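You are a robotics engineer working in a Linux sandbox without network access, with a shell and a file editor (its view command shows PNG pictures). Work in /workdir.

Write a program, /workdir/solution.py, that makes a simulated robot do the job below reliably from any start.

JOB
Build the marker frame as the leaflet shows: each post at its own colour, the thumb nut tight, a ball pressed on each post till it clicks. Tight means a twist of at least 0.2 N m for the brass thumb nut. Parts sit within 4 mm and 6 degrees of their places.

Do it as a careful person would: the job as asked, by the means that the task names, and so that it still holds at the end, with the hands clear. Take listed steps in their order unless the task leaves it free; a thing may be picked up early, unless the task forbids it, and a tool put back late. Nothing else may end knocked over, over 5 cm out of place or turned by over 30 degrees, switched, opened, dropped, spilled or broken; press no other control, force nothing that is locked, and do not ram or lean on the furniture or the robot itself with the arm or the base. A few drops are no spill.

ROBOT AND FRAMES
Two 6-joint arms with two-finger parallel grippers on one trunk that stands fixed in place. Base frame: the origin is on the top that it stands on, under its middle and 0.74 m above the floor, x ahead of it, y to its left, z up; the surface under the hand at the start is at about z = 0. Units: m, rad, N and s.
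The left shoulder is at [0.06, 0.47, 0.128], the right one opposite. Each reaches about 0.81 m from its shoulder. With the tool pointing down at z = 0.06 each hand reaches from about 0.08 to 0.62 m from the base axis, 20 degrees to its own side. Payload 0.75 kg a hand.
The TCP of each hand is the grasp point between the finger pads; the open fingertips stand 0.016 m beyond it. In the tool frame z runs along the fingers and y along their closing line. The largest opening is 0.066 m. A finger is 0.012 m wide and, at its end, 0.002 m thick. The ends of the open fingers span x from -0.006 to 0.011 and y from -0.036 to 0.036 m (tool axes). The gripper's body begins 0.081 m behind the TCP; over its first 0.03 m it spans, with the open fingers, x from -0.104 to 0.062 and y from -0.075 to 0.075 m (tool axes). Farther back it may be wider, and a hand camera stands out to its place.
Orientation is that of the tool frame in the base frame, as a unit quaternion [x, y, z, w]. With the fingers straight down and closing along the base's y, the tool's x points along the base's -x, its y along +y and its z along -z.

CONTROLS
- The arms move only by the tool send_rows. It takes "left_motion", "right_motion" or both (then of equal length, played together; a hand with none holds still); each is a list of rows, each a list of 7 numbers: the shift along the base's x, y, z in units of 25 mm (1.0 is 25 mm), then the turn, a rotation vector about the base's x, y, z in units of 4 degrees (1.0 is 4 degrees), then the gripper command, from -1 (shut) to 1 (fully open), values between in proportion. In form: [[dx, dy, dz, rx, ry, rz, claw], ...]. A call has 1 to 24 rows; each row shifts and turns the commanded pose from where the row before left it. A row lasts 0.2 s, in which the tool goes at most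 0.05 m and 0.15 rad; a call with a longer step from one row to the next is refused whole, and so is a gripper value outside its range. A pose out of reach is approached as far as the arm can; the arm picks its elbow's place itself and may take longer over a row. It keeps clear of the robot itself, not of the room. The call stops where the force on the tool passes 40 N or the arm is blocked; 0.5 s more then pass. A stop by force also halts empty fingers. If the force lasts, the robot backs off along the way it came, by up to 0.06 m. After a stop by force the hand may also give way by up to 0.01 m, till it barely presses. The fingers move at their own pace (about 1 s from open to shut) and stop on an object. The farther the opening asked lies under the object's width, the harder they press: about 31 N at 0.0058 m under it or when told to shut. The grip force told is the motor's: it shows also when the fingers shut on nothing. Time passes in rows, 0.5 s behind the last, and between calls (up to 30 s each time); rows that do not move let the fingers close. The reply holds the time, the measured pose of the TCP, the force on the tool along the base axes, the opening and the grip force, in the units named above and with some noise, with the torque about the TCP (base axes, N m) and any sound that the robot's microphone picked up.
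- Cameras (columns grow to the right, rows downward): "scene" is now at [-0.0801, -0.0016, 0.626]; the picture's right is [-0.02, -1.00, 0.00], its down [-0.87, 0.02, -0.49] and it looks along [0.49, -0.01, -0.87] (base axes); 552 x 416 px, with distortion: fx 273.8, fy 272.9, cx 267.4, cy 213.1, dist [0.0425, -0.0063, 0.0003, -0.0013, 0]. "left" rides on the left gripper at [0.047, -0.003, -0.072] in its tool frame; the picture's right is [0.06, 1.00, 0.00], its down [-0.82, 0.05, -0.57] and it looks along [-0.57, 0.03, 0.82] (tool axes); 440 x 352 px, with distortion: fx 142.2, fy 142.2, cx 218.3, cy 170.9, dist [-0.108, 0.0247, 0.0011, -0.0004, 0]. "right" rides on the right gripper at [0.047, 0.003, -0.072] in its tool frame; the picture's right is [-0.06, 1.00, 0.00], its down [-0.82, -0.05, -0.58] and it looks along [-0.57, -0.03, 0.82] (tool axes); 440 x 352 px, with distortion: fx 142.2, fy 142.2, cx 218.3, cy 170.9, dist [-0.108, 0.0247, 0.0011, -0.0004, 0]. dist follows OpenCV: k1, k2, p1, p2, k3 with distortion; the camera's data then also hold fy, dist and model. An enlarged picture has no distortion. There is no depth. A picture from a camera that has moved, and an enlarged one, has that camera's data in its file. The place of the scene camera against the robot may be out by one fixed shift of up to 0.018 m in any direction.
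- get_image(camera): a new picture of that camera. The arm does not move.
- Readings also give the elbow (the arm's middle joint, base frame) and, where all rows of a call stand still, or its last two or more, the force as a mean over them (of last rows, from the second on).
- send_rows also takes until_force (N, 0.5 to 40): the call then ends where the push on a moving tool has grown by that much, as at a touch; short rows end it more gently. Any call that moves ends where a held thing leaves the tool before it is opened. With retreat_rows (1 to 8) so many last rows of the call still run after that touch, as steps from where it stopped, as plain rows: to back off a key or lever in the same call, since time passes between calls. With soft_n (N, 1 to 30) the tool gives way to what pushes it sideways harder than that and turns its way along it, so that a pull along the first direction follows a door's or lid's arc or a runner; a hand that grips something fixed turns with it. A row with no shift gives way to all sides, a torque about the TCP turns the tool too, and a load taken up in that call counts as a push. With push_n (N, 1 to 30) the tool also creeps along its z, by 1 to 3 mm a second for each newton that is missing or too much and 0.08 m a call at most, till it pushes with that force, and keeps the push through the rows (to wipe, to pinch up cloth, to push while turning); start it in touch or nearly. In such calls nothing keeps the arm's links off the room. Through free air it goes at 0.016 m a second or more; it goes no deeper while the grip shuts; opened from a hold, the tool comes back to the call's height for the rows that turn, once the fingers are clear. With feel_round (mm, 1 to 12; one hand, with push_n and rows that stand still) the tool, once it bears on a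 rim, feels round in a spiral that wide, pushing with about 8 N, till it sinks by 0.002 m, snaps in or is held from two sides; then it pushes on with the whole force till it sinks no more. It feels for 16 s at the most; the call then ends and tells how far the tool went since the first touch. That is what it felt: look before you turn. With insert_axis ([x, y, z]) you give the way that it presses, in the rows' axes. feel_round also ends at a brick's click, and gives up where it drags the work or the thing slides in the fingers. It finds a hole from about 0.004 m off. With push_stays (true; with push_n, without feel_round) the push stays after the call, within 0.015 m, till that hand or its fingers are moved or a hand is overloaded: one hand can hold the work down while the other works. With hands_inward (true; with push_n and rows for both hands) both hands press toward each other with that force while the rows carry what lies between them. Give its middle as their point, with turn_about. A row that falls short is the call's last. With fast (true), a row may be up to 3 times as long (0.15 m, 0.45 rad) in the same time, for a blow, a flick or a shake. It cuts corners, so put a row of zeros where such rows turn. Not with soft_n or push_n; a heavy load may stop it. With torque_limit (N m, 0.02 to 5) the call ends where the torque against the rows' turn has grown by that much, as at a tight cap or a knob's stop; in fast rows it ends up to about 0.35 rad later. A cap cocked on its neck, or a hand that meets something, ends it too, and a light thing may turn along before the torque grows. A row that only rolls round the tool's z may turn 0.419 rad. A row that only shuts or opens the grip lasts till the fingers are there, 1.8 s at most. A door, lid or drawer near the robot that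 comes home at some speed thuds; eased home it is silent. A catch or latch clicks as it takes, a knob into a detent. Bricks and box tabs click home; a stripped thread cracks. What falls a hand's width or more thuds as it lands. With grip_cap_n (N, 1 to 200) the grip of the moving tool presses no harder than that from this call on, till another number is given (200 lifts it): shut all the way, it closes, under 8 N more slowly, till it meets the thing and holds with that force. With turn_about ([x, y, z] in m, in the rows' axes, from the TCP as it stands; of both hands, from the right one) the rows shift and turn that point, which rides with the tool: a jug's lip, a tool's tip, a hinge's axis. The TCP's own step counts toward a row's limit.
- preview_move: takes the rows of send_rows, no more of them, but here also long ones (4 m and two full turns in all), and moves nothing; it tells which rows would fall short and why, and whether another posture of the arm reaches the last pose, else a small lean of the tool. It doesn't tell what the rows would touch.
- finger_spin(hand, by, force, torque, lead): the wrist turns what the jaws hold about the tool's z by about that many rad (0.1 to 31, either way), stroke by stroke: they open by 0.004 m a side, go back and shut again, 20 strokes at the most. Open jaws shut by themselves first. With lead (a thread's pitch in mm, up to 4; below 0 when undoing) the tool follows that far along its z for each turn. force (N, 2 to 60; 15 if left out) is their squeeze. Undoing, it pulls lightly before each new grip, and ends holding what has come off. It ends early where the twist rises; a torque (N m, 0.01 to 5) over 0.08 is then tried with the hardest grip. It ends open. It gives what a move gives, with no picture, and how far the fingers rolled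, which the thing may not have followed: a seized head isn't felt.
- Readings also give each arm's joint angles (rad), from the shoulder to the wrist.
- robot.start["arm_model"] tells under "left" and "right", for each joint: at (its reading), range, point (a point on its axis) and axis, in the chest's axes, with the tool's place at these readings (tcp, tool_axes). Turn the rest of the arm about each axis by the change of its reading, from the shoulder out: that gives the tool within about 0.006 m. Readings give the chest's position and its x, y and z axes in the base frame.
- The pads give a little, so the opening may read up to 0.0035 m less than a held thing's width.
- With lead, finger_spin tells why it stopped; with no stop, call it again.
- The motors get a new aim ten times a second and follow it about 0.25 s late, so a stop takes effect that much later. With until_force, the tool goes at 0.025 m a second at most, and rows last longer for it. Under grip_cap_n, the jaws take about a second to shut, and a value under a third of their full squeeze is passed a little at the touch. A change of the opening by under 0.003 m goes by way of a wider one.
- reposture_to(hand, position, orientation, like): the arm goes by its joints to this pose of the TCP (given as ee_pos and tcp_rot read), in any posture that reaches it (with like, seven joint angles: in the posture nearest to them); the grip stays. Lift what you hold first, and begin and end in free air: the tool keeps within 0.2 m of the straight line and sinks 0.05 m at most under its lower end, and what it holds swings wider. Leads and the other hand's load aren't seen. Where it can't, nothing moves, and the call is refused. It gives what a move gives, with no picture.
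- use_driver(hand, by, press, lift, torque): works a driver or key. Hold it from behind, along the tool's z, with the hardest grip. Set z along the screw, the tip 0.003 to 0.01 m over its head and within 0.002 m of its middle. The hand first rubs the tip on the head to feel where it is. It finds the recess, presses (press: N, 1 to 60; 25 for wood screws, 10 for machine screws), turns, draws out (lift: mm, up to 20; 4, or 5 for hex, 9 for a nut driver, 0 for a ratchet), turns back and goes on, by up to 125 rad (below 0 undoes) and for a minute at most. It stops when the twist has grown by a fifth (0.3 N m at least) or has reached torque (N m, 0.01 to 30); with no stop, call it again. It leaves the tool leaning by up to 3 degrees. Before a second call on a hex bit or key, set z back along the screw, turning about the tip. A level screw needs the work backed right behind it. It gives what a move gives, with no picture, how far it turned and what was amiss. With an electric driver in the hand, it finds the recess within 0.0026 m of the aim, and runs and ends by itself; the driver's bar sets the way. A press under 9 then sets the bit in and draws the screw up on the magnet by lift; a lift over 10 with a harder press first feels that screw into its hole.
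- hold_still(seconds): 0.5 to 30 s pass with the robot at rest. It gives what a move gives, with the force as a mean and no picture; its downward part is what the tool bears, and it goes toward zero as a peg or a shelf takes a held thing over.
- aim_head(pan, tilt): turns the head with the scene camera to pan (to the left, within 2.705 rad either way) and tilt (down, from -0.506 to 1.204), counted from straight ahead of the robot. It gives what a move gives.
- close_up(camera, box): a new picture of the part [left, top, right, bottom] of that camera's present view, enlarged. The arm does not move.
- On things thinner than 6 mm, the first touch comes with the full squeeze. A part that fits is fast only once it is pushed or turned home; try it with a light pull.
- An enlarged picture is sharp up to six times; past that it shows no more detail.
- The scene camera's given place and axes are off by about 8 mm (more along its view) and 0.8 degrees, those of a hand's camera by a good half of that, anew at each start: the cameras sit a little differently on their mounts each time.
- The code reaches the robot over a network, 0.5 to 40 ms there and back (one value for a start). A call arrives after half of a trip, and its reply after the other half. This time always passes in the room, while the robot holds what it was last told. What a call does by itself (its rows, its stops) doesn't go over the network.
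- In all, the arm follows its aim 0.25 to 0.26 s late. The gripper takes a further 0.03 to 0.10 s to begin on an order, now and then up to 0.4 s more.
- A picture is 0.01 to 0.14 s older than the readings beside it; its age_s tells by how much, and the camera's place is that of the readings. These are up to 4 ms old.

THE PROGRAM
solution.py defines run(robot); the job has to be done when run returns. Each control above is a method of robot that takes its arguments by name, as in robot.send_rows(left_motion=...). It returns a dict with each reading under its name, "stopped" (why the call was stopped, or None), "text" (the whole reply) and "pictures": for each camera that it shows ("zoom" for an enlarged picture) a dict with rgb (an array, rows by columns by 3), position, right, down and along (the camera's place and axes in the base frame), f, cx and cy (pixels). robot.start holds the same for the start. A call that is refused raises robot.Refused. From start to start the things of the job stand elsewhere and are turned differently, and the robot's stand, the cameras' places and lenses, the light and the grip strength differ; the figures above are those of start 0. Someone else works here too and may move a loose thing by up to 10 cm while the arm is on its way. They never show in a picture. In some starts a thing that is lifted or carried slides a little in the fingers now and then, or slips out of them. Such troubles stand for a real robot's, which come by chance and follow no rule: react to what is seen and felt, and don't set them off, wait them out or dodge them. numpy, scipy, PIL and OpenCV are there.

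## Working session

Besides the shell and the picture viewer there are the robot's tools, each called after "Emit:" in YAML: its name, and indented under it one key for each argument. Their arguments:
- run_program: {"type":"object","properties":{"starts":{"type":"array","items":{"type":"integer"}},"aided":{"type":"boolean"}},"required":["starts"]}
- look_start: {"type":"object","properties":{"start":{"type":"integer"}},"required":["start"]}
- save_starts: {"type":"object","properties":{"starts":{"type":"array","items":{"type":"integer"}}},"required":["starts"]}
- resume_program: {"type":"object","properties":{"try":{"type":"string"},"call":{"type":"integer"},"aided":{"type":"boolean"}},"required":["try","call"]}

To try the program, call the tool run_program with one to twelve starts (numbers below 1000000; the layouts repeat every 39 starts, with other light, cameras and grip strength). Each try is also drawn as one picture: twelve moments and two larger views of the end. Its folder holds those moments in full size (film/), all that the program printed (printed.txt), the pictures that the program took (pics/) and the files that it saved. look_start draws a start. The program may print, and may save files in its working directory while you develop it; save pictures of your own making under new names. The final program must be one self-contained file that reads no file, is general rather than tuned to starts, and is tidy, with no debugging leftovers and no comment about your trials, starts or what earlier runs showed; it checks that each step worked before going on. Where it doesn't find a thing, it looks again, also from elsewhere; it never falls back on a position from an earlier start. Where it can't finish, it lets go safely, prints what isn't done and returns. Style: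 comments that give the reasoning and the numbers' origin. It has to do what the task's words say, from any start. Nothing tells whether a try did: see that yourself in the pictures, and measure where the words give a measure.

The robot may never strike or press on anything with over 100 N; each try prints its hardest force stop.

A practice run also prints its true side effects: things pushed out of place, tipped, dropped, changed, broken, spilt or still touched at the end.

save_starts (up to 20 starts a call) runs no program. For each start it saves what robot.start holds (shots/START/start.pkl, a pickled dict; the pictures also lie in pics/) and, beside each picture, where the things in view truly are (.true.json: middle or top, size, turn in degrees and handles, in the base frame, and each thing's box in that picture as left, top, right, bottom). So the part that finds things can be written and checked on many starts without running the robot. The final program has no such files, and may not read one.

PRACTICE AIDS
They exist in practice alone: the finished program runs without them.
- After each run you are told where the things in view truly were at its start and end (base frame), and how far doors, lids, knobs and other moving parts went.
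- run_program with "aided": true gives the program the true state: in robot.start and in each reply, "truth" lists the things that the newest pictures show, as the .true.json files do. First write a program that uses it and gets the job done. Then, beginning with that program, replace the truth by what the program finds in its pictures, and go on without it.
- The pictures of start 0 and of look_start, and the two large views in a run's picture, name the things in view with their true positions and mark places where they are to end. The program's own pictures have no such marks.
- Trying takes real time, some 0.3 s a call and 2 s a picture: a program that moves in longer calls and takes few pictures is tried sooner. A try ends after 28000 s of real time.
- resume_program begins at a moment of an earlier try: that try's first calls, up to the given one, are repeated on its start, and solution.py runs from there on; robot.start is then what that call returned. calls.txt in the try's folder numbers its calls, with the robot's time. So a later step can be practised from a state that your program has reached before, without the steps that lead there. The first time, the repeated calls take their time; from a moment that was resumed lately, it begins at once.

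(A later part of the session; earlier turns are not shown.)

```bash
cd /workdir; cat src/c_vision.py src/d_arm.py
```

```text
# ------------------------------------------------------------------- pictures

def ramp(value, zero, one):
    return np.clip((value - zero) / (one - zero), 0, 1)


# Hue, its tolerance (degrees), and the saturations over which a pixel goes from
# "not this paint" to "this paint". Bare wood shares the hue of yellow and
# brass but stays under a saturation of 0.42.
PAINTS = {"red": (0, 22, 0.25, 0.5), "blue": (222, 25, 0.2, 0.45), "yellow": (47, 18, 0.42, 0.62),
          "brass": (41, 20, 0.42, 0.62), "green": (100, 28, 0.3, 0.5)}


def likeness(colour, rgb, tinge=0.0):
    """From 0 to 1: how much white-balanced pixels look like the named surface.

    Paint seen at a grazing angle mirrors its surroundings and keeps only a
    tinge of its hue; `tinge` is the weight with which that counts as well.
    """
    shape = rgb.shape[:-1]
    hsv = cv2.cvtColor(np.float32(rgb).reshape(-1, 1, 3), cv2.COLOR_RGB2HSV)
    hue, saturation, value = (hsv[:, 0, i].reshape(shape) for i in range(3))
    saturation = saturation * value / (value + 6)  # near black, grain alone gives colour
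    if colour in PAINTS:
        middle, tolerance, low, high = PAINTS[colour]
        off = np.abs((hue - middle + 180) % 360 - 180)
        glare = 0.4 * tinge * (colour == "green") * ramp(saturation, 0.04, 0.1)  # on the level's glass
        return (ramp(off, tolerance, 0.6 * tolerance) * (ramp(saturation, low, high) + glare)
                + tinge * saturation * np.cos(off * DEG))
    if colour in ("grey", "neutral"):
        # Grey picks up a bluish cast in the shade, while the mat is only faintly green.
        weight = np.interp(hue, (50, 100, 160, 210, 290, 340), (1, 1.7, 1.7, 0.5, 0.5, 1))
        return ramp(saturation * weight, 0.24, 0.05) * (ramp(value, 40, 75) if colour == "grey" else 1)
    lightness = ramp(np.log(value + 10), np.log(15), np.log(265))
    return lightness if colour == "light" else 1 - lightness


class View:
    """A picture, its lens, and the pose of its camera (x right, y down, z along)."""

    def __init__(self, picture, gains=1.0):
        self.rgb = cv2.GaussianBlur(np.multiply(picture["rgb"], gains, dtype=np.float32), (0, 0), 0.7)
        self.size = np.array(self.rgb.shape[1::-1])
        self.focal = np.array([picture["f"], picture.get("fy", picture["f"])])
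        self.middle = np.array([picture["cx"], picture["cy"]]) - 0.5  # told from the corner
        self.lens = np.array(picture.get("dist", np.zeros(5)), float)
        axes = np.array([picture["right"], picture["down"], picture["along"]]).T
        self.frame = pose(picture["position"], Rotation.from_matrix(axes).as_matrix())
        self.riders = []  # what moves with the camera and blocks its sight, in its frame

    @property
    def eye(self):
        return self.frame[:3, 3]

    @property
    def blockers(self):
        return [rider.at(self.frame @ rider.frame) for rider in self.riders]

    def project(self, points):
        local = (points - self.eye) @ self.frame[:3, :3]
        plane = np.clip(local[..., :2] / np.maximum(local[..., 2:], 1e-4), -4, 4)
        if self.lens.any():
            k1, k2, p1, p2, k3 = self.lens
            x, y = plane[..., 0], plane[..., 1]
            r2 = x * x + y * y
            radial = 1 + r2 * (k1 + r2 * (k2 + r2 * k3))
            plane = np.stack([x * radial + 2 * p1 * x * y + p2 * (r2 + 2 * x * x),
                             y * radial + 2 * p2 * x * y + p1 * (r2 + 2 * y * y)], -1)
        return plane * self.focal + self.middle

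    def rays(self, pixels):
        plane = (np.asarray(pixels, float) - self.middle) / self.focal
        plane = cv2.undistortPoints(plane.reshape(-1, 1, 2), np.eye(3), self.lens).reshape(plane.shape)
        return unit(np.concatenate([plane, np.ones_like(plane[..., :1])], -1)) @ self.frame[:3, :3].T

    def at_height(self, pixels, height):
        rays = self.rays(pixels)
        return self.eye + rays * ((height - self.eye[2]) / np.minimum(rays[..., 2:], -1e-3))

    def pixel_size(self, point):
        return max((point - self.eye) @ self.frame[:3, 2], 0.03) / self.focal[0]

    def inside(self, pixels, margin=0):
        return np.all((pixels >= margin) & (pixels <= self.size - 1 - margin), axis=-1)

    def sample(self, pixels):
        pixels = np.float32(pixels)
        grid = pixels.reshape(-1, pixels.shape[-2], 2)
        rgb = cv2.remap(self.rgb, grid, None, cv2.INTER_LINEAR, borderMode=cv2.BORDER_REPLICATE)
        return rgb.reshape(*pixels.shape[:-1], 3)

    def where(self, test):
        """The mask of the pixels whose colour passes a test, made in bands to spare memory."""
        return np.vstack([test(band) for band in np.array_split(self.rgb, 16)])

    def unhidden(self, points, things):
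        rays, reach = unit(points - self.eye), norm(points - self.eye)
        clear = np.ones(len(points), bool)
        for thing in [*things, *self.blockers]:
            clear &= thing.hit(self.eye, rays) > reach - 0.8 * MM
        return clear


# ------------------------------------------------------ fitting models to edges

class Outline:
    """The edges of a thing that a view should show, sampled every few pixels."""

    def __init__(self, view, thing, others=(), spacing=4):
        self.view = view
        rows, colours = [np.zeros((0, 9))], []
        eye = apply(inv(thing.frame), view.eye)
        for solid in thing.solids:
            step = spacing * view.pixel_size(apply(thing.frame, solid.centre))
            for colour, edge in solid.edges(eye, step) if solid.traced else ():
                rows.append(carried(thing.frame, edge))
                colours += [colour] * len(edge)
        points, along, out = np.hsplit(np.vstack(rows), 3)
        pixels = view.project(points)
        normals = unit(view.project(points + 1e-4 * along) - pixels)[:, ::-1] * [1, -1]
        normals *= np.sign(np.sum(normals * (view.project(points + 1e-4 * out) - pixels), 1))[:, None]
        keep = view.inside(pixels, 3) & view.unhidden(points + 1e-4 * out, [thing, *others])
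        self.points, self.pixels, self.normals = points[keep], pixels[keep], normals[keep]
        self.colours = np.array(colours, str)[keep]
        self.faint = np.zeros(len(self.points), bool)  # as is the dark bar before the dark plate
        for other in others:
            if (thing.kind, other.kind) == ("bar", "plate"):
                before = other.hit(view.eye, unit(self.points - view.eye)) < np.inf
                self.faint = before & (self.colours == "dark")

    def search(self, reach):
        """Rates every pixel up to `reach` along each normal as that point's edge."""
        side = 3  # pixels from an edge at which its two sides are judged
        self.steps = np.arange(-reach, reach + 1)
        steps = np.arange(-reach - side, reach + side + 1)
        strip = self.pixels[:, None] + steps[:, None] * self.normals[:, None]
        across = (self.normals[:, ::-1] * [1.2, -1.2])[:, None]
        rgb = sum(self.view.sample(strip + k * across) for k in (-1, 0, 1)) / 3
        slope = norm(rgb[:, 2:] - rgb[:, :-2])
        before, here, after = (slope[:, side - 1 + k:][:, :len(self.steps)] for k in (-1, 0, 1))
        self.offsets = self.steps + np.clip(
            0.5 * (after - before) / np.maximum(2 * here - before - after, 1e-3), -0.5, 0.5)
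        self.rating = (here >= before) * (here >= after) * ramp(here, 2.5, 6) * here / (here + 12)
        self.rating *= np.maximum(self.contrast(rgb[:, :-2 * side], rgb[:, 2 * side:]), 0)
        # An edge that cannot show, like black before something dark, says nothing either way.
        murky = rgb[:, [reach, reach + 2 * side]].max((1, 2)) <= 60
        self.telling = ~self.faint & ~(murky & (self.colours == "black"))

    def contrast(self, inner, outer):
        """From -1 to 1: how much more the inner side has the colour of each point's solid."""
        falls = np.zeros(inner.shape[:2])
        for colour in set(self.colours):
            mine = self.colours == colour
            on, off = inner[mine], outer[mine]
            if colour == "grey" and self.view.riders:  # in a hand's shadow, grey can be all but black
                colour = "neutral"
            change = norm(on - off) / (norm(on + off) + 20)  # to lighter or to darker
            fall = likeness(colour, on, 1) - likeness(colour, off, 1)
            fall /= 0.4 if colour in PAINTS else 0.15
            falls[mine] = {"varied": 8 * change - 0.25,
                           "neutral": np.maximum(5 * change - 0.25, fall),
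                           "black": fall - 1}.get(colour, fall)  # black is darker than a shadow
        return np.clip(falls - 0.05, -1, 1)

    def match(self, moved, spread):
        """For points shifted by `moved` pixels: the nearest good edges and their ratings."""
        rating = self.rating * np.exp(-0.5 * ((self.offsets - moved[:, None]) / spread) ** 2)
        best = np.arange(len(moved)), rating.argmax(1)
        return self.offsets[best], rating[best]

    def slopes(self, about):
        """Pixels along the normals for each shift, and each turn about a point."""
        arms = self.points - about
        moves = [np.broadcast_to(e, arms.shape) for e in np.eye(3)]
        moves += [np.cross(e, arms) for e in np.eye(3)]
        pixels = self.view.project(self.points + 1e-6 * np.array(moves))
        return np.sum((pixels - self.pixels) * self.normals, -1).T / 1e-6


class Fit:
    """Moves a guess till its edges lie on those in the views.

    `doubt` holds the standard deviations of the guess: three of shift, then
    three of turn. The result is the `thing`, the `count` of edge points that
    found their edge, their share of all (`support`), and a `merit` that also
    charges for the rest, so that different guesses can be compared.
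    """

    def __init__(self, views, guess, doubt, others=()):
        state = np.zeros(6)  # in units of the doubt
        self.thing = guess
        for attempt in range(5):
            self.support, self.count, self.merit = 0.0, 0, -np.inf
            outlines = [Outline(view, self.thing, others) for view in views]
            outlines = [outline for outline in outlines if len(outline.points)]
            if sum(len(outline.points) for outline in outlines) < 8:
                return
            slopes = np.vstack([outline.slopes(self.thing.place) for outline in outlines]) * doubt
            spread = np.clip(np.percentile(norm(slopes), 80), 2, 22) if attempt == 0 else 2.0
            for outline in outlines:
                outline.search(int(2.5 * spread) + 2)
            edges = outlines[0]
            edges.rating = np.vstack([outline.rating for outline in outlines])
            edges.offsets = np.vstack([outline.offsets for outline in outlines])
            # A wide search finds far edges, but can be lured off the right ones nearby.
            step, weights, misses = max(
                (self.settle(edges, slopes, state, spread / part) for part in (1, 2, 4, 8)
                 if spread / part >= 2), key=lambda result: result[1].sum() - 0.2 * norm(result[0]) ** 2)
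            state = state + step
            self.thing = guess.at(nudged(guess.frame, doubt * state))
            found = (weights > 0.08) & (np.abs(misses) < 1.2)
            self.count = found.sum()
            missed = np.sum(~found & np.hstack([outline.telling for outline in outlines]))
            self.support, self.merit = self.count / max(self.count + missed, 8), self.count - 0.7 * missed
            if attempt and np.abs(slopes @ step).max() < 1.0:
                break

    @staticmethod
    def settle(edges, slopes, state, spread):
        """Weighted least squares, looking for edges in an ever narrower band."""
        step = np.zeros(6)
        for width in np.geomspace(1.5 * spread, 1.0, 6 + int(spread)):
            offsets, weights = edges.match(slopes @ step, width)
            weighted = slopes.T * weights / width ** 2
            step = np.linalg.solve(weighted @ slopes + np.eye(6), weighted @ offsets - state)
        return step, weights, offsets - slopes @ step


def doubts(across, along, lean, spin):
    """Standard deviations for Fit from mm across and along z and degrees of lean and spin."""
    return np.array([across * MM, across * MM, along * MM, lean * DEG, lean * DEG, spin * DEG])


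def lattice(reach, step, axes=(EX, EY)):
    """Shifts of up to `reach` mm in steps of `step` mm."""
    ticks = np.arange(-(reach // step), reach // step + 1) * step * MM
    return np.array(list(itertools.product(ticks, repeat=len(axes)))) @ np.array(axes)


def seek(view, thing, reach, step, others=(), axes=(EX, EY)):
    """A coarse search over a lattice of shifts: the best merit, and the thing put there.

    Each outline point adds its contrast less 0.4, so that of two shapes the
    one wins that explains more edges, and one that claims edges in vain loses.
    """
    outline, shifts = Outline(view, thing, others, spacing=6), lattice(reach, step, axes)
    if len(outline.points) < 5:
        return -np.inf, thing
    pixels = view.project(outline.points[:, None] + shifts)
    side = outline.normals[:, None] * max(2.0, 0.8 * step * MM / view.pixel_size(thing.place))
    contrast = outline.contrast(view.sample(pixels - side), view.sample(pixels + side))
    merits = np.sum(contrast - 0.4, axis=0) - 10 * norm(shifts)
    return merits.max(), thing.at(shifted(thing.frame, shifts[merits.argmax()]))


def locate(views, guesses, reach, step, doubt, others=(), axes=(EX, EY), favour=0.0):
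    """The best fit that comes of some guesses, each up to `reach` mm off.

    The first guess is the likeliest: another must beat it by the share `favour` of its points.
    """
    first, *rest = (seek(views[0], guess, reach, step, others, axes) for guess in guesses)
    rest = [found for _, found in sorted(rest, key=lambda found: -found[0])[:4]]
    fits = [Fit(views, start, doubt, others) for start in (guesses[0], first[1], *rest)]
    return max(fits, key=lambda fit: fit.merit + favour * fit.count * (fit in fits[:2]))


# ------------------------------------------------------------------- the arms

WIDE = 66 * MM
ROW_UNITS = np.array([25 * MM] * 3 + [4 * DEG] * 3)
CRANK = np.arctan2(0.06, 0.3)  # the elbow lies 0.06 m ahead of the 0.3 m upper arm's line
# Friction gives each joint a dead band. These are its half widths, measured by
# stepping to and fro, in rad; the shoulder's is per metre of reach.
DEAD_BAND = np.array([1.6, 23, 3.8, 1.4, 1.7, 1.6]) * 1e-3


class Setback(Exception):
    """A step did not go as planned, and the table has to be looked at anew."""


class Unclear(Setback):
    """It is not known how a part sits in the fingers."""


def close_up(robot, camera, view, points, gains):
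    """An enlarged picture that frames the points, as the camera's plain view has them."""
    pixels = np.clip(view.project(points), 0, view.size)
    low, high = pixels.min(0), pixels.max(0)
    size = view.size * np.clip(np.max((high - low) / view.size), 1 / 6, 1)
    corner = np.clip((low + high - size) / 2, 0, view.size - size)
    box = [int(round(edge)) for edge in (*corner, *(corner + size))]
    return View(robot.close_up(camera=camera, box=box)["pictures"]["zoom"], gains)


class Arm:
    """One arm. Poses are true ones: the read joints plus their calibrated offsets."""

    def __init__(self, robot, side):
        self.robot, self.side = robot, side
        model, chest = robot.start["arm_model"][side], np.array(robot.start["chest position"])
        chain = np.array([*model["point"][1::2], model["tcp"]]) + chest
        self.shoulder = chain[0]
        self.upper, self.fore, self.hand = norm(np.diff(chain, axis=0))
        self.limits = np.delete(model["range"], 2, axis=0).T + [[0.02], [-0.02]]  # lows, highs
        tool = pose(chain[-1], Rotation.from_matrix(np.transpose(model["tool_axes"])).as_matrix())
        self.joints = self.aim = self.inverse(tool)  # as read, and as ordered
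        self.offsets = np.zeros(6)
        self.camera = View(robot.start["pictures"][side])
        self.mount = self.told_mount = inv(tool) @ self.camera.frame
        self.gains = 1.0
        self.jaws = self.width = min(robot.start[side + "_gripper_width"], WIDE)  # ordered, and read
        self.held = None  # a thing in the tool's frame
        self.heard, self.upthrust = "", 0.0

    def forward(self, joints):
        waist = rot(EZ * joints[0])
        upper = waist @ rot(EY * (joints[1] + CRANK))
        fore = waist @ rot(EY * (joints[1] + joints[2]))
        turn = fore @ rot(EZ * joints[3]) @ rot(EY * joints[4]) @ rot(EZ * joints[5])
        links = self.upper * upper + self.fore * fore + self.hand * turn
        return pose(self.shoulder + links[:, 2], turn)

    def inverse(self, tool, least_bend=0.2):
        """Joint angles with the elbow up; out of reach, the arm comes out nearly straight."""
        wrist = tool[:3, 3] - self.hand * tool[:3, 2] - self.shoulder
        bend = np.arccos(np.clip((wrist @ wrist - self.upper ** 2 - self.fore ** 2)
                                 / (2 * self.upper * self.fore), -1, np.cos(least_bend)))
        upper = np.arctan2(norm(wrist[:2]), wrist[2]) - np.arctan2(
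            self.fore * np.sin(bend), self.upper + self.fore * np.cos(bend))
        waist = np.arctan2(wrist[1], wrist[0])
        rest = (rot(EZ * waist) @ rot(EY * (upper + bend))).T @ tool[:3, :3]
        return np.array([waist, upper - CRANK, bend + CRANK, np.arctan2(rest[1, 2], rest[0, 2]),
                         tilt(rest), np.arctan2(rest[2, 1], -rest[2, 0])])

    @property
    def tool(self):
        return self.forward(self.joints + self.offsets)

    @property
    def load(self):
        return self.held.at(self.tool @ self.held.frame)

    def band(self, joints):
        reach = norm((self.forward(joints)[:3, 3] - self.shoulder)[:2])
        return DEAD_BAND * [1, min(reach, 0.55), 1, 1, 1, 1]

    def read(self, reply):
        """Takes in a reply's readings. Returns why its call ended early, if it did."""
        turn = Rotation.from_quat(reply[self.side + "_tcp_rot"]).as_matrix()
        self.joints = self.inverse(pose(reply[self.side + "_ee_pos"], turn), least_bend=0)
        stopped = next((reply[key] for key in reply if "out of reach" in key), reply["stopped"])
        if stopped:
            self.aim = self.joints
        self.width = reply[self.side + "_gripper_width"]
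        self.upthrust = reply[self.side + "_ft_force"][2]
        self.heard += "".join(row for row in reply["text"].splitlines() if row.startswith("heard"))
        if self.held and self.width < 0.5 * GRIPS[self.held.kind].width * MM:
            kind, self.held = self.held.kind, None
            raise Setback(f"the fingers have lost the {kind}")
        return stopped

    def rebase(self, share=1.0, scatter=0.0):
        """Puts a miss that friction does not explain down to sag, so the next move makes it up."""
        lead, band = self.aim - self.joints, self.band(self.joints) + scatter
        self.aim = self.aim - share * (lead - np.clip(lead, -band, band))

    def send(self, steps, **options):
        """Sends steps of the tool, a row each. Returns why they were stopped, if they were."""
        rows = [[*map(float, step / ROW_UNITS), float(2 * self.jaws / WIDE - 1)] for step in steps]
        try:
            return self.read(self.robot.send_rows(**{self.side + "_motion": rows}, **options))
        except self.robot.Refused as why:
            self.aim = self.joints
            raise Setback(f"a move of the {self.side} arm was refused: {why}") from why

    def follow(self, path):
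        """Plays joint angles, a row each, leading every joint by its dead band.

        A long way is taken in legs, so that the sag is made up as it changes.
        """
        last, lead = self.joints, np.zeros(6)
        for number, leg in enumerate(np.array_split(path - self.offsets, len(path) // 17 + 1)):
            if number:
                self.rebase()
                leg = [last, *leg]
            tools = [self.forward(self.aim)]
            for joints in leg:
                lead = np.clip(lead + (joints - last) / 1e-3, -1, 1)
                last, self.aim = joints, np.clip(joints + lead * self.band(joints), *self.limits)
                tools.append(self.forward(self.aim))
            if stopped := self.send([gap(a, b) for a, b in zip(tools, tools[1:])]):
                raise Setback(f"the {self.side} arm was stopped: {stopped}")

    def line(self, start, goal, pace):
        """Joint angles along a straight line, `pace` mm or 5 degrees apart."""
        step = gap(start, goal)
        count = int(max(norm(step[:3]) / (pace * MM), norm(step[3:]) / (5 * DEG))) + 1
        return np.array([self.inverse(nudged(start, step * (i + 1) / count)) for i in range(count)])

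    def glide(self, goal, pace=12):
        self.follow(self.line(self.tool, goal, pace))

    def lift(self, height):
        self.glide(shifted(self.tool, EZ * height), pace=6)

    def home_in(self, goal, within, pace=8):
        """Goes straight to a pose in free air, and corrects till it is `within` so many mm.

        Every move lands about 0.5 mm off at random, so only part of a miss is made up.
        Friction alone reads as up to 7 N; at twice that the hand bears on something.
        """
        for _ in range(6):
            self.glide(goal, pace)
            if self.upthrust > 14:
                break
            self.rebase(0.6)
            if norm(gap(self.tool, goal)[:3] * [1, 1, 0.5]) < within * MM:
                break

    def press(self, force, rows=8, **options):
        self.send([np.zeros(6)] * rows, push_n=force, insert_axis=[0, 0, -1], **options)
        self.rebase()

    def roll(self, to, pace=0.4, **options):
        """Turns the last joint alone to an angle, `pace` rad a row at most."""
        angle = to - self.joints[5]
        count = int(abs(angle) / pace) + 1
        step = np.r_[0, 0, 0, self.forward(self.aim)[:3, 2] * angle / count]
        self.aim = self.aim + np.r_[np.zeros(5), angle]
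        return self.send([step] * count, **options)

    def grip(self, opening):
        self.jaws = min(opening, WIDE)
        self.send([np.zeros(6)])

    def look(self, *sights):
        """A picture for each set of points, enlarged to frame them."""
        self.read(self.robot.hold_still(seconds=0.5))  # the joints creep just after a move
        self.rebase(scatter=2e-3)
        self.camera.frame = self.tool @ self.mount
        views = [close_up(self.robot, self.side, self.camera, points, self.gains) for points in sights]
        for view in views:
            view.frame, view.riders = self.camera.frame, [fingers(self.width).at(inv(self.mount))]
        return views
```

```bash
cd /workdir; cat src/e_planning.py src/f_calibration.py src/z_main.py
```

```text
# ------------------------------------------------------------------- planning

def cloud(x, y, z, step):
    """Points that fill a box given in mm."""
    ticks = [np.linspace(a, b, int(np.ceil(abs(b - a) / step)) + 1) for a, b in (x, y, z)]
    return np.array(list(itertools.product(*ticks))) * MM


def filled(thing, margin):
    """Points that fill a thing's bounding box, grown by `margin` mm."""
    corners = thing.at(pose()).bounds(margin) / MM
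    return apply(thing.frame, cloud(*zip(corners[0], corners[-1]), 15))


@functools.cache
def hand_cloud(opening):
    """Points on the hand in the tool's frame. The body's spans are those of its data sheet."""
    half, points = opening / 2 / MM, []
    for z in np.arange(16, -81, -6):
        front, back, thick = (np.interp(z, (-50, -16, 16), sizes)
                              for sizes in ((26, 14.5, 8.3), (-26, -13.4, -1.7), (22, 16.5, 2)))
        points += [cloud((back, front), (side * half, side * (half + thick)), (z, z), 9)
                   for side in (1, -1)]
    return np.vstack([*points,
                      cloud((32, 62), (-15, 15), (-68, -81), 10),  # camera
                      cloud((-35, 35), (-75, 75), (-81, -111), 12),  # rail
                      cloud((-104, 62), (-30, 30), (-81, -111), 12),  # bracket
                      cloud((-45, 45), (-45, 45), (-111, -240), 30)])  # motor and wrist


SIGHT_LINE = np.linspace((47, 0, -72), (12, 0, -4), 20) * MM  # from a hand's camera to its fingertips


class Relief:
    """The height of whatever stands on the table, as a map of 2 mm cells.

    The hand always comes and goes vertically, so a pose that clears the map
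    can also be approached and left.
    """
    CELL, CORNER, SHAPE = 2 * MM, np.array([-0.2, -0.9]), (450, 900)

    def __init__(self, things, clutter):
        heights = clutter.copy()
        for thing in things:
            cells = np.array(self.cells(thing.bounds(2)))
            window = tuple(slice(low, high + 1) for low, high in zip(cells.min(1), cells.max(1)))
            ground = self.ground(window)
            eye = np.array([*thing.place[:2], 100.0])  # so far up that the rays are vertical
            tops = eye[2] - thing.hit(eye, unit(ground.reshape(-1, 3) - eye))
            heights[window] = np.maximum(heights[window], tops.reshape(ground.shape[:2]))
        self.bare, self.tight, self.roomy = heights, grown(heights, 1), grown(heights, 6)

    @classmethod
    def ground(cls, window=np.s_[:450, :900]):
        flat = np.moveaxis(np.mgrid[window], 0, -1) * cls.CELL + cls.CORNER
        return np.dstack([flat, np.zeros(flat.shape[:2])])

    @classmethod
    def cells(cls, points):
        cells = np.rint((points[..., :2] - cls.CORNER) / cls.CELL).astype(int)
        return tuple(np.moveaxis(np.clip(cells, 0, np.array(cls.SHAPE) - 1), -1, 0))

    def clearance(self, points):
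        """The least height of the points over the map, and over all within 12 mm of them."""
        cells = self.cells(points)
        return (points[:, 2] - self.tight[cells]).min(), (points[:, 2] - self.roomy[cells]).min()

    def crowding(self, arm, tool, hand):
        """A cost for things near the hand's points or in its camera's way; infinite if they touch."""
        points, sight = apply(tool, hand), apply(tool, SIGHT_LINE)
        cells = self.cells(points)
        if np.any(points[:, 2] < self.tight[cells]) or (room := leeway(arm, tool, hand)) < -10 * MM:
            return np.inf
        return (0.3 * np.sqrt(np.sum(points[:, 2] < self.roomy[cells] + 10 * MM))
                + 2 * np.any(sight[:, 2] < self.tight[self.cells(sight)])
                + 40 * ramp(room / MM, 10, -10) ** 2)


def leeway(arm, tool, hand):
    """How far the hand's points keep from the zone around its base that the arm will not enter.

    Previews show that zone as 116 mm in radius, give or take 8, and 83 mm
    high. The arm goes by its joints as they are read.
    """
    points = apply(arm.forward(arm.inverse(tool) - arm.offsets), hand)
    return np.maximum(norm((points - arm.shoulder)[:, :2]) - 116 * MM, points[:, 2] - 83 * MM).min()


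def grown(image, cells):
    return cv2.dilate(image, cv2.getStructuringElement(cv2.MORPH_ELLIPSE, (2 * cells + 1,) * 2))


def strain(arm, tool):
    """A cost for a pose near the arm's limits or its singular postures; infinite beyond them.

    With the elbow at 0.55 rad, 9 mm of reach are left for corrections.
    """
    joints = arm.inverse(tool)
    low, high = arm.limits + arm.offsets
    room = np.minimum(joints - np.maximum(low + 0.1, [-2.2, -1.2, 0.55, -1.9, 0.35, -3]),
                      np.minimum(high - 0.1, [2.2, 1.2, 2.8, 1.9, 3, 3]) - joints)
    if room.min() < 0:
        return np.inf
    return np.sum(ramp(room, 0.4, 0) ** 2) * 2 + 0.5 * joints[3] ** 2 + 0.03 * joints[5] ** 2


def sweep(arm, start, end):
    """Joint angles between two postures, at most 30 mm and 0.1 rad of the tool apart."""
    tools = [arm.forward(joints) for joints in np.linspace(start, end, 9)]
    steps = np.array([gap(a, b) for a, b in zip(tools, tools[1:])])
    count = int(8 * max(norm(steps[:, :3]).max() / (30 * MM), norm(steps[:, 3:]).max() / 0.1)) + 1
    return np.linspace(start, end, count + 1)[1:]


def raised(arm, tool, height):
    """The pose lifted to a height, and drawn toward the shoulder as far as elbow and wrist need."""
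    tool = shifted(tool, EZ * max(height - tool[2, 3], 0))
    inward = unit((arm.shoulder - tool[:3, 3] + arm.hand * tool[:3, 2]) * [1, 1, 0])
    for _ in range(60):
        joints = arm.inverse(tool)
        if joints[2] > 0.55 and joints[4] - arm.offsets[4] < arm.limits[1, 4] - 0.03:
            break
        tool = shifted(tool, 2 * MM * inward)
    return tool


def tucked(arm, waist):
    """The posture with the hand 0.25 m out and 0.25 m up, above everything on the table."""
    return arm.inverse(pointing_down(arm.shoulder * [1, 1, 0] + 0.25 * (heading(waist) + EZ), waist))


def travel(arm, goal, relief):
    """Up, across and down to a pose, no higher than it takes to pass 20 mm over everything."""
    points = hand_cloud(max(arm.jaws, arm.width))
    if arm.held:
        points = np.vstack([points, filled(arm.held, 5)])
    start = arm.tool
    for height in np.arange(max(start[2, 3], goal[2, 3]), 0.26, 15 * MM).tolist() + [None]:
        first, last = (raised(arm, end, height or 0.22) for end in (start, goal))
        stops = [arm.inverse(first), arm.inverse(last)]
        # A wide swing at full reach would pass over what stands beside the job.
        if height is None or stops[0][0] * stops[1][0] < 0:
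            stops[1:1] = [tucked(arm, stop[0]) for stop in stops]
        across = np.vstack([sweep(arm, a, b) for a, b in zip(stops, stops[1:])])
        fine = np.vstack([np.linspace(a, b, 4) for a, b in zip([stops[0], *across], across)])
        if all(min(relief.clearance(apply(tool, points))[1], leeway(arm, tool, points)) > 20 * MM
               for tool in map(arm.forward, fine)):
            break
    arm.follow(np.vstack([arm.line(start, first, 20), across, arm.line(last, goal, 20)]))
    arm.rebase()
    if norm(gap(arm.tool, goal)[:3]) > 4 * MM:
        arm.home_in(goal, 3)


def park(arm, relief):
    """Clears the job and the head's view: an empty hand swings out to its own side as well."""
    goal = arm.forward(tucked(arm, arm.joints[0] if arm.held else np.sign(arm.shoulder[1]) * 1.1))
    if norm(gap(arm.tool, goal)[:3]) > 30 * MM:
        travel(arm, goal, relief)


def overhead(arm, spot, height, relief):
    """The cheapest (cost, pose) at a height over a spot from which the hand's camera looks at it."""
    ways = []
    for yaw, lean, _ in USUAL:
        tool = pointing_down(spot, yaw, lean)
        sight = (tool @ arm.mount)[:3, 2]
        tool = shifted(tool, height * sight / sight[2])
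        ways.append((strain(arm, tool) + relief.crowding(arm, tool, hand_cloud(WIDE))
                     + 8 * norm(sight[:2]) ** 2, tool))
    return cheapest(ways)


Move = collections.namedtuple("Move", "cost arm thing held rest", defaults=[None] * 4)
NO_MOVE = Move(np.inf)
YAWS = np.arange(-180, 180, 15) * DEG
LEANS = np.array([-45, -38, -25, -12, 0, 12, 22, 32, 42, 50]) * DEG
# The hand's yaw, lean and sideways slant for a grasp: the usual ones, and those for a tight corner.
USUAL = list(itertools.product(YAWS, LEANS, [0]))
CRAMPED = list(itertools.product([*YAWS, *YAWS + 7.5 * DEG], LEANS, np.arange(-16, 17, 8) * DEG))
JAW_ROOM = 14 * MM  # by so much the jaws are wider than a thing while they come and go
PAD = np.array([2.5, 0, 10.5]) * MM  # the spot between the pads that a thing is pinched at
REGRASP = 5  # the cost of setting a thing down and taking it up again


def cheapest(ways, default=None):
    return min(ways, key=lambda way: way[0], default=default)


def grasps(arm, thing, relief, failed, angles):
    """The cheapest Move for each distinct way of holding a thing.

    Tool poses near `failed` ones cost more, so that a retry differs.
    """
    grip, corners, found = GRIPS[thing.kind], thing.corners, {}
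    hand = hand_cloud(grip.width * MM + JAW_ROOM)
    for (rank, spot), (yaw, lean, slant) in itertools.product(enumerate(grip.spots), angles):
        turn = pointing_down(thing.place, yaw, lean)[:3, :3]
        if thing.kind == "bar":
            closing = thing.frame[:3, 1] * np.sign(turn[:, 1] @ thing.frame[:3, 1])
        else:
            closing = unit(turn[:, 1] - (turn[:, 1] @ thing.axis) * thing.axis)
        if closing @ turn[:, 1] < np.cos(14 * DEG) or slant and thing.kind in POST_LENGTHS:
            continue
        turn = rot(swing(turn[:, 1], closing)) @ turn @ rot(EX * slant)
        # The nut goes on the wrist's axis, and a ball deep in, as it touches each pad in one point.
        pad = {"nut": PAD if lean else PAD * EZ, "ball": PAD - 4 * MM * EZ}.get(thing.kind, PAD)
        tool = pose(apply(thing.frame, np.multiply(spot, MM)) - turn @ pad, turn)
        cost = strain(arm, tool) + strain(arm, shifted(tool, 30 * MM * EZ))
        # The bar's raised end could come right before the camera.
        if cost < np.inf and norm(corners - apply(tool, SIGHT_LINE[0])).min() > 30 * MM:
            # A thin or low thing is pinched a little above its spot, to spare the table.
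            rise = np.clip(2 * MM - relief.clearance(apply(tool, hand))[0], 0, 4 * MM)
            tool = shifted(tool, rise * EZ)
            cost += relief.crowding(arm, tool, hand) + 2 * rank + 0.5 * rise / MM
            cost += lean ** 2 + 12 * abs(slant)
            for miss in (gap(tool, other) for other in failed):
                cost += (norm(miss[:3]) < 20 * MM) * (1 + 2 * (norm(miss[3:]) < 40 * DEG))
            held = thing.at(inv(tool) @ thing.frame)
            way = rank, lean, slant == 0, held.frame[0, 0 if thing.kind == "bar" else 2] > -0.01
            found[way] = cheapest([found.get(way, NO_MOVE), Move(cost, arm, thing, held)])
    return sorted((move for move in found.values() if move.arm), key=lambda move: move.cost)


def centred(held):
    """A thing in the tool's frame, as the shut jaws leave it: midway between them, and
    square to them unless they have pinched it at a slant, by its edges."""
    spot = apply(held.frame, np.multiply(GRIPS[held.kind].spots[0], MM))
    if held.kind == "bar":
        turn = swing(held.frame[:3, 1], EY * np.sign(held.frame[1, 1]))
    else:
        turn = swing(held.axis, unit(held.axis * [1, 0, 1])) * (held.kind != "ball")
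    return held.at(shifted(turned(held.frame, turn * (norm(turn) < 6 * DEG), spot), -EY * spot[1]))


def placement(arm, held, goal, relief, on_table=False):
    """The cheapest (cost, pose) for a held thing, among the spins that its goal allows."""
    hand, best = hand_cloud(GRIPS[held.kind].width * MM + JAW_ROOM), (np.inf, goal)
    for spin in YAWS if on_table or held.kind != "bar" else [0]:
        frame = turned(goal, spin * EZ, apply(goal, held.solids[0].centre))
        tool = frame @ inv(held.frame)
        cost = strain(arm, tool) + strain(arm, shifted(tool, 30 * MM * EZ))
        if cost < best[0] and not (on_table and relief.roomy[relief.cells(filled(held.at(frame), 0))].any()):
            best = cheapest([best, (cost + relief.crowding(arm, tool, hand), frame)])
    return best


def awkwardness(held):
    """A cost for seating a part that is held so; infinite where it cannot be done."""
    lean = np.arctan2(-held.axis[0], -held.axis[2])
    slanted = abs(held.axis[1]) > np.sin(6 * DEG)
    # The nut has to turn about the wrist's axis, and the camera has to see a ball's stem.
    if {"nut": slanted or abs(lean) > 5 * DEG, "ball": lean < 0}.get(held.kind, slanted):
        return np.inf
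    return 4 * (lean - GRIPS[held.kind].lean * DEG) ** 2


def tipped(thing, angle, spot):
    """The thing tipped on to a tilt in degrees, the way that it leans, and resting on a spot."""
    axis = np.cos(angle * DEG) * EZ + np.sin(angle * DEG) * heading(np.arctan2(*thing.axis[1::-1]))
    return thing.at(turned(thing.frame, swing(thing.axis, axis), spot)).resting(spot)


# From so many degrees off a tilt, a squat part rocks into it, which spares the hand a steep lean.
ROCKING = {("nut", 0): 22, ("nut", 90): 6, ("level", 0): 22, ("level", 90): 15}


def setting_down(move, angle, spot, relief):
    """The Move continued to where the thing rests on the table, at a tilt in degrees."""
    thing = move.held.at(pointing_down(spot, 0) @ move.held.frame)
    lean = tilt(thing.frame) / DEG - angle
    angle += np.sign(lean) * np.clip(abs(lean) - 28, 0, ROCKING.get((thing.kind, angle), 0))
    goal = tipped(thing, angle, spot).frame
    cost, rest = placement(move.arm, move.held, goal, relief, on_table=True)
    return move._replace(cost=move.cost + cost, rest=rest)


def settled(thing):
    """A thing that is let go on the table, as it comes to rest."""
    angle = min(RESTS[thing.kind], key=lambda angle: abs(angle * DEG - tilt(thing.frame)))
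    return tipped(thing, angle, thing.footing * [1, 1, 0])


def steady_tilts(kind):
    """The tilts at which a part can be left on the table; a post would topple if stood up."""
    return RESTS[kind][kind in POST_LENGTHS:3]


class Planner:
    """Finds the first Move on a part's way to its seat.

    Where no arm can take it there at once, it is set down on the way: within
    the other arm's reach, or turned by the quarter turn that a wrist can lean.
    """

    def __init__(self, arms, relief, failed):
        self.arms, self.relief, self.failed, self.known = arms, relief, failed, {}

    def spots(self):
        """Well spaced free places on the table, roomy ones that both arms reach first."""
        ground, spots = Relief.ground(), []
        room = cv2.distanceTransform(np.uint8(self.relief.bare <= 0), cv2.DIST_L2, 5) * Relief.CELL
        far = np.max([norm((ground - arm.shoulder)[..., :2]) for arm in self.arms], axis=0)
        rank = np.where((room > 28 * MM) & (ground[..., 0] > 0.06), far - 4 * np.minimum(room, 0.05), np.inf)
        while len(spots) < 14 and rank.min() < np.inf:
            spots.append(ground[np.unravel_index(rank.argmin(), rank.shape)])
            rank[norm(ground - spots[-1]) < 0.07] = np.inf
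        return spots

    def moves(self, thing, thorough):
        """The ways to take a thing up; if `thorough`, odd ones too where no usual one is good."""
        if thing not in self.known:
            for angles in (USUAL, CRAMPED)[:1 + thorough]:
                self.known[thing] = [move for arm in self.arms if norm(thing.footing - arm.shoulder) < 0.81
                                     for move in grasps(arm, thing, self.relief, self.failed, angles)]
                if cheapest(self.known[thing], NO_MOVE).cost < 8:
                    break
        return self.known[thing]

    def route(self, thing, seat, stops, bound=np.inf, first=True):
        """The cheapest way with at most so many stops, if it costs under `bound`."""
        moves, best = self.moves(thing, first), Move(bound)
        for move in moves:
            if (cost := move.cost + awkwardness(move.held)) < best.cost:
                cost += placement(move.arm, move.held, seat, self.relief)[0]
                best = cheapest([best, move._replace(cost=cost)])
        if not stops:
            return best
        # A stop leaves the thing more upright; only the first may just get it out of a tight place.
        now, tilts = tilt(thing.frame) / DEG, steady_tilts(thing.kind)
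        for angle in [tilts[0], *(angle for angle in tilts[1:] if angle < now + (15 if first else -15))]:
            ways = (cheapest((setting_down(move, angle, spot, self.relief) for move in moves
                              if move.cost + REGRASP < best.cost), NO_MOVE) for spot in self.spots)
            for way in itertools.islice((way for way in ways if way.cost < np.inf), 10 if stops == 1 else 4):
                if (cost := way.cost + REGRASP) + 1 < best.cost:
                    onward = self.route(settled(thing.at(way.rest)), seat, stops - 1, best.cost - cost - 1, False)
                    if onward.arm:
                        best = way._replace(cost=cost + onward.cost)
        return best


# ---------------------------------------------------------------- calibration

def finger_shot(arm):
    arm.camera.frame = arm.told_mount
    view = close_up(arm.robot, arm.side, arm.camera, CUBE * [25, 52, 20] * MM, 1.0)
    view.frame = arm.told_mount
    return view


def find_mount(arm, shots):
    """Where the camera sits on the hand, from how it sees the fingertips.

    In the mean of shots from several poses the fingers stand out from any background.
    """
    view, hand = copy.copy(shots[0]), fingers(arm.width)
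    view.rgb = np.mean([shot.rgb for shot in shots], axis=0)
    for reach, step in ((18, 2), (3, 0.75)):
        _, hand = seek(view, hand, reach, step, axes=view.frame[:3, :3].T)
    fit = Fit([view], hand, doubts(1.5, 1.5, 0.4, 0.4))
    if fit.support < 0.7:
        raise Setback(f"the {arm.side} camera does not make out its fingers")
    return inv(fit.thing.frame) @ arm.told_mount


def viewpoints(arm, target):
    """Four different postures from which the hand points at a target, 0.2 m or more up."""
    way = (target - arm.shoulder) * [1, 1, 0]
    ahead, far = unit(way), min(norm(way) - 0.06, 0.52)
    for reach, aside, height, spin in ((far - 0.04, 0, 0.19, 0),
                                       (far, 0.09, 0.2, 50), (far, -0.09, 0.2, -50),
                                       (np.clip(far - 0.2, 0.22, 0.4), 0, 0.26, 0)):
        place = arm.shoulder * [1, 1, 0] + reach * ahead + aside * np.cross(EZ, ahead) + height * EZ
        tool = pointing_down(place, np.arctan2(way[1], way[0]) - spin * DEG)
        yield turned(tool, 0.85 * swing(-EZ, unit(target - place)), place)


def calibrate(sightings, mounts, plate):
    """Finds the joint offsets, camera mounts and plate pose that explain all sightings.

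    A sighting is (arm, read joints, the plate's pose in the camera's frame). The
    plate lies flat on the table, which ties down the heights and the tilts.
    Returns the plate's pose, and by how much each sighting still misses it.
    """
    arms = list(mounts)
    # How far each unknown may be off: the plate's x, y and heading as the head
    # saw it, then per arm six joints and the mount as the fingertips gave it.
    scale = np.r_[12 * MM, 12 * MM, DEG, np.tile(np.r_[[2 * DEG] * 6, doubts(0.3, 0.3, 0.4, 0.4)], len(arms))]

    def misfit(state):
        shift, spin, rest = np.split(state * scale, [2, 3])
        frame = nudged(plate, np.r_[shift, 0, 0, 0, spin])
        for arm, (offsets, mount) in zip(arms, rest.reshape(-1, 2, 6)):
            arm.offsets, arm.mount = offsets, nudged(pose(), mount) @ mounts[arm]
        misses = np.array([gap(frame, arm.forward(joints + arm.offsets) @ arm.mount @ seen)
                           for arm, joints, seen in sightings])
        return np.r_[state, np.ravel(misses / doubts(0.5, 0.5, 0.2, 0.15))], frame, norm(misses[:, :3])

    state = least_squares(lambda state: misfit(state)[0], np.zeros(len(scale)), loss="soft_l1", f_scale=3).x
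    return misfit(state)[1:]


def run(robot):
    job = Job(robot)
    try:
        job.build()
    finally:
        job.wind_up()
```

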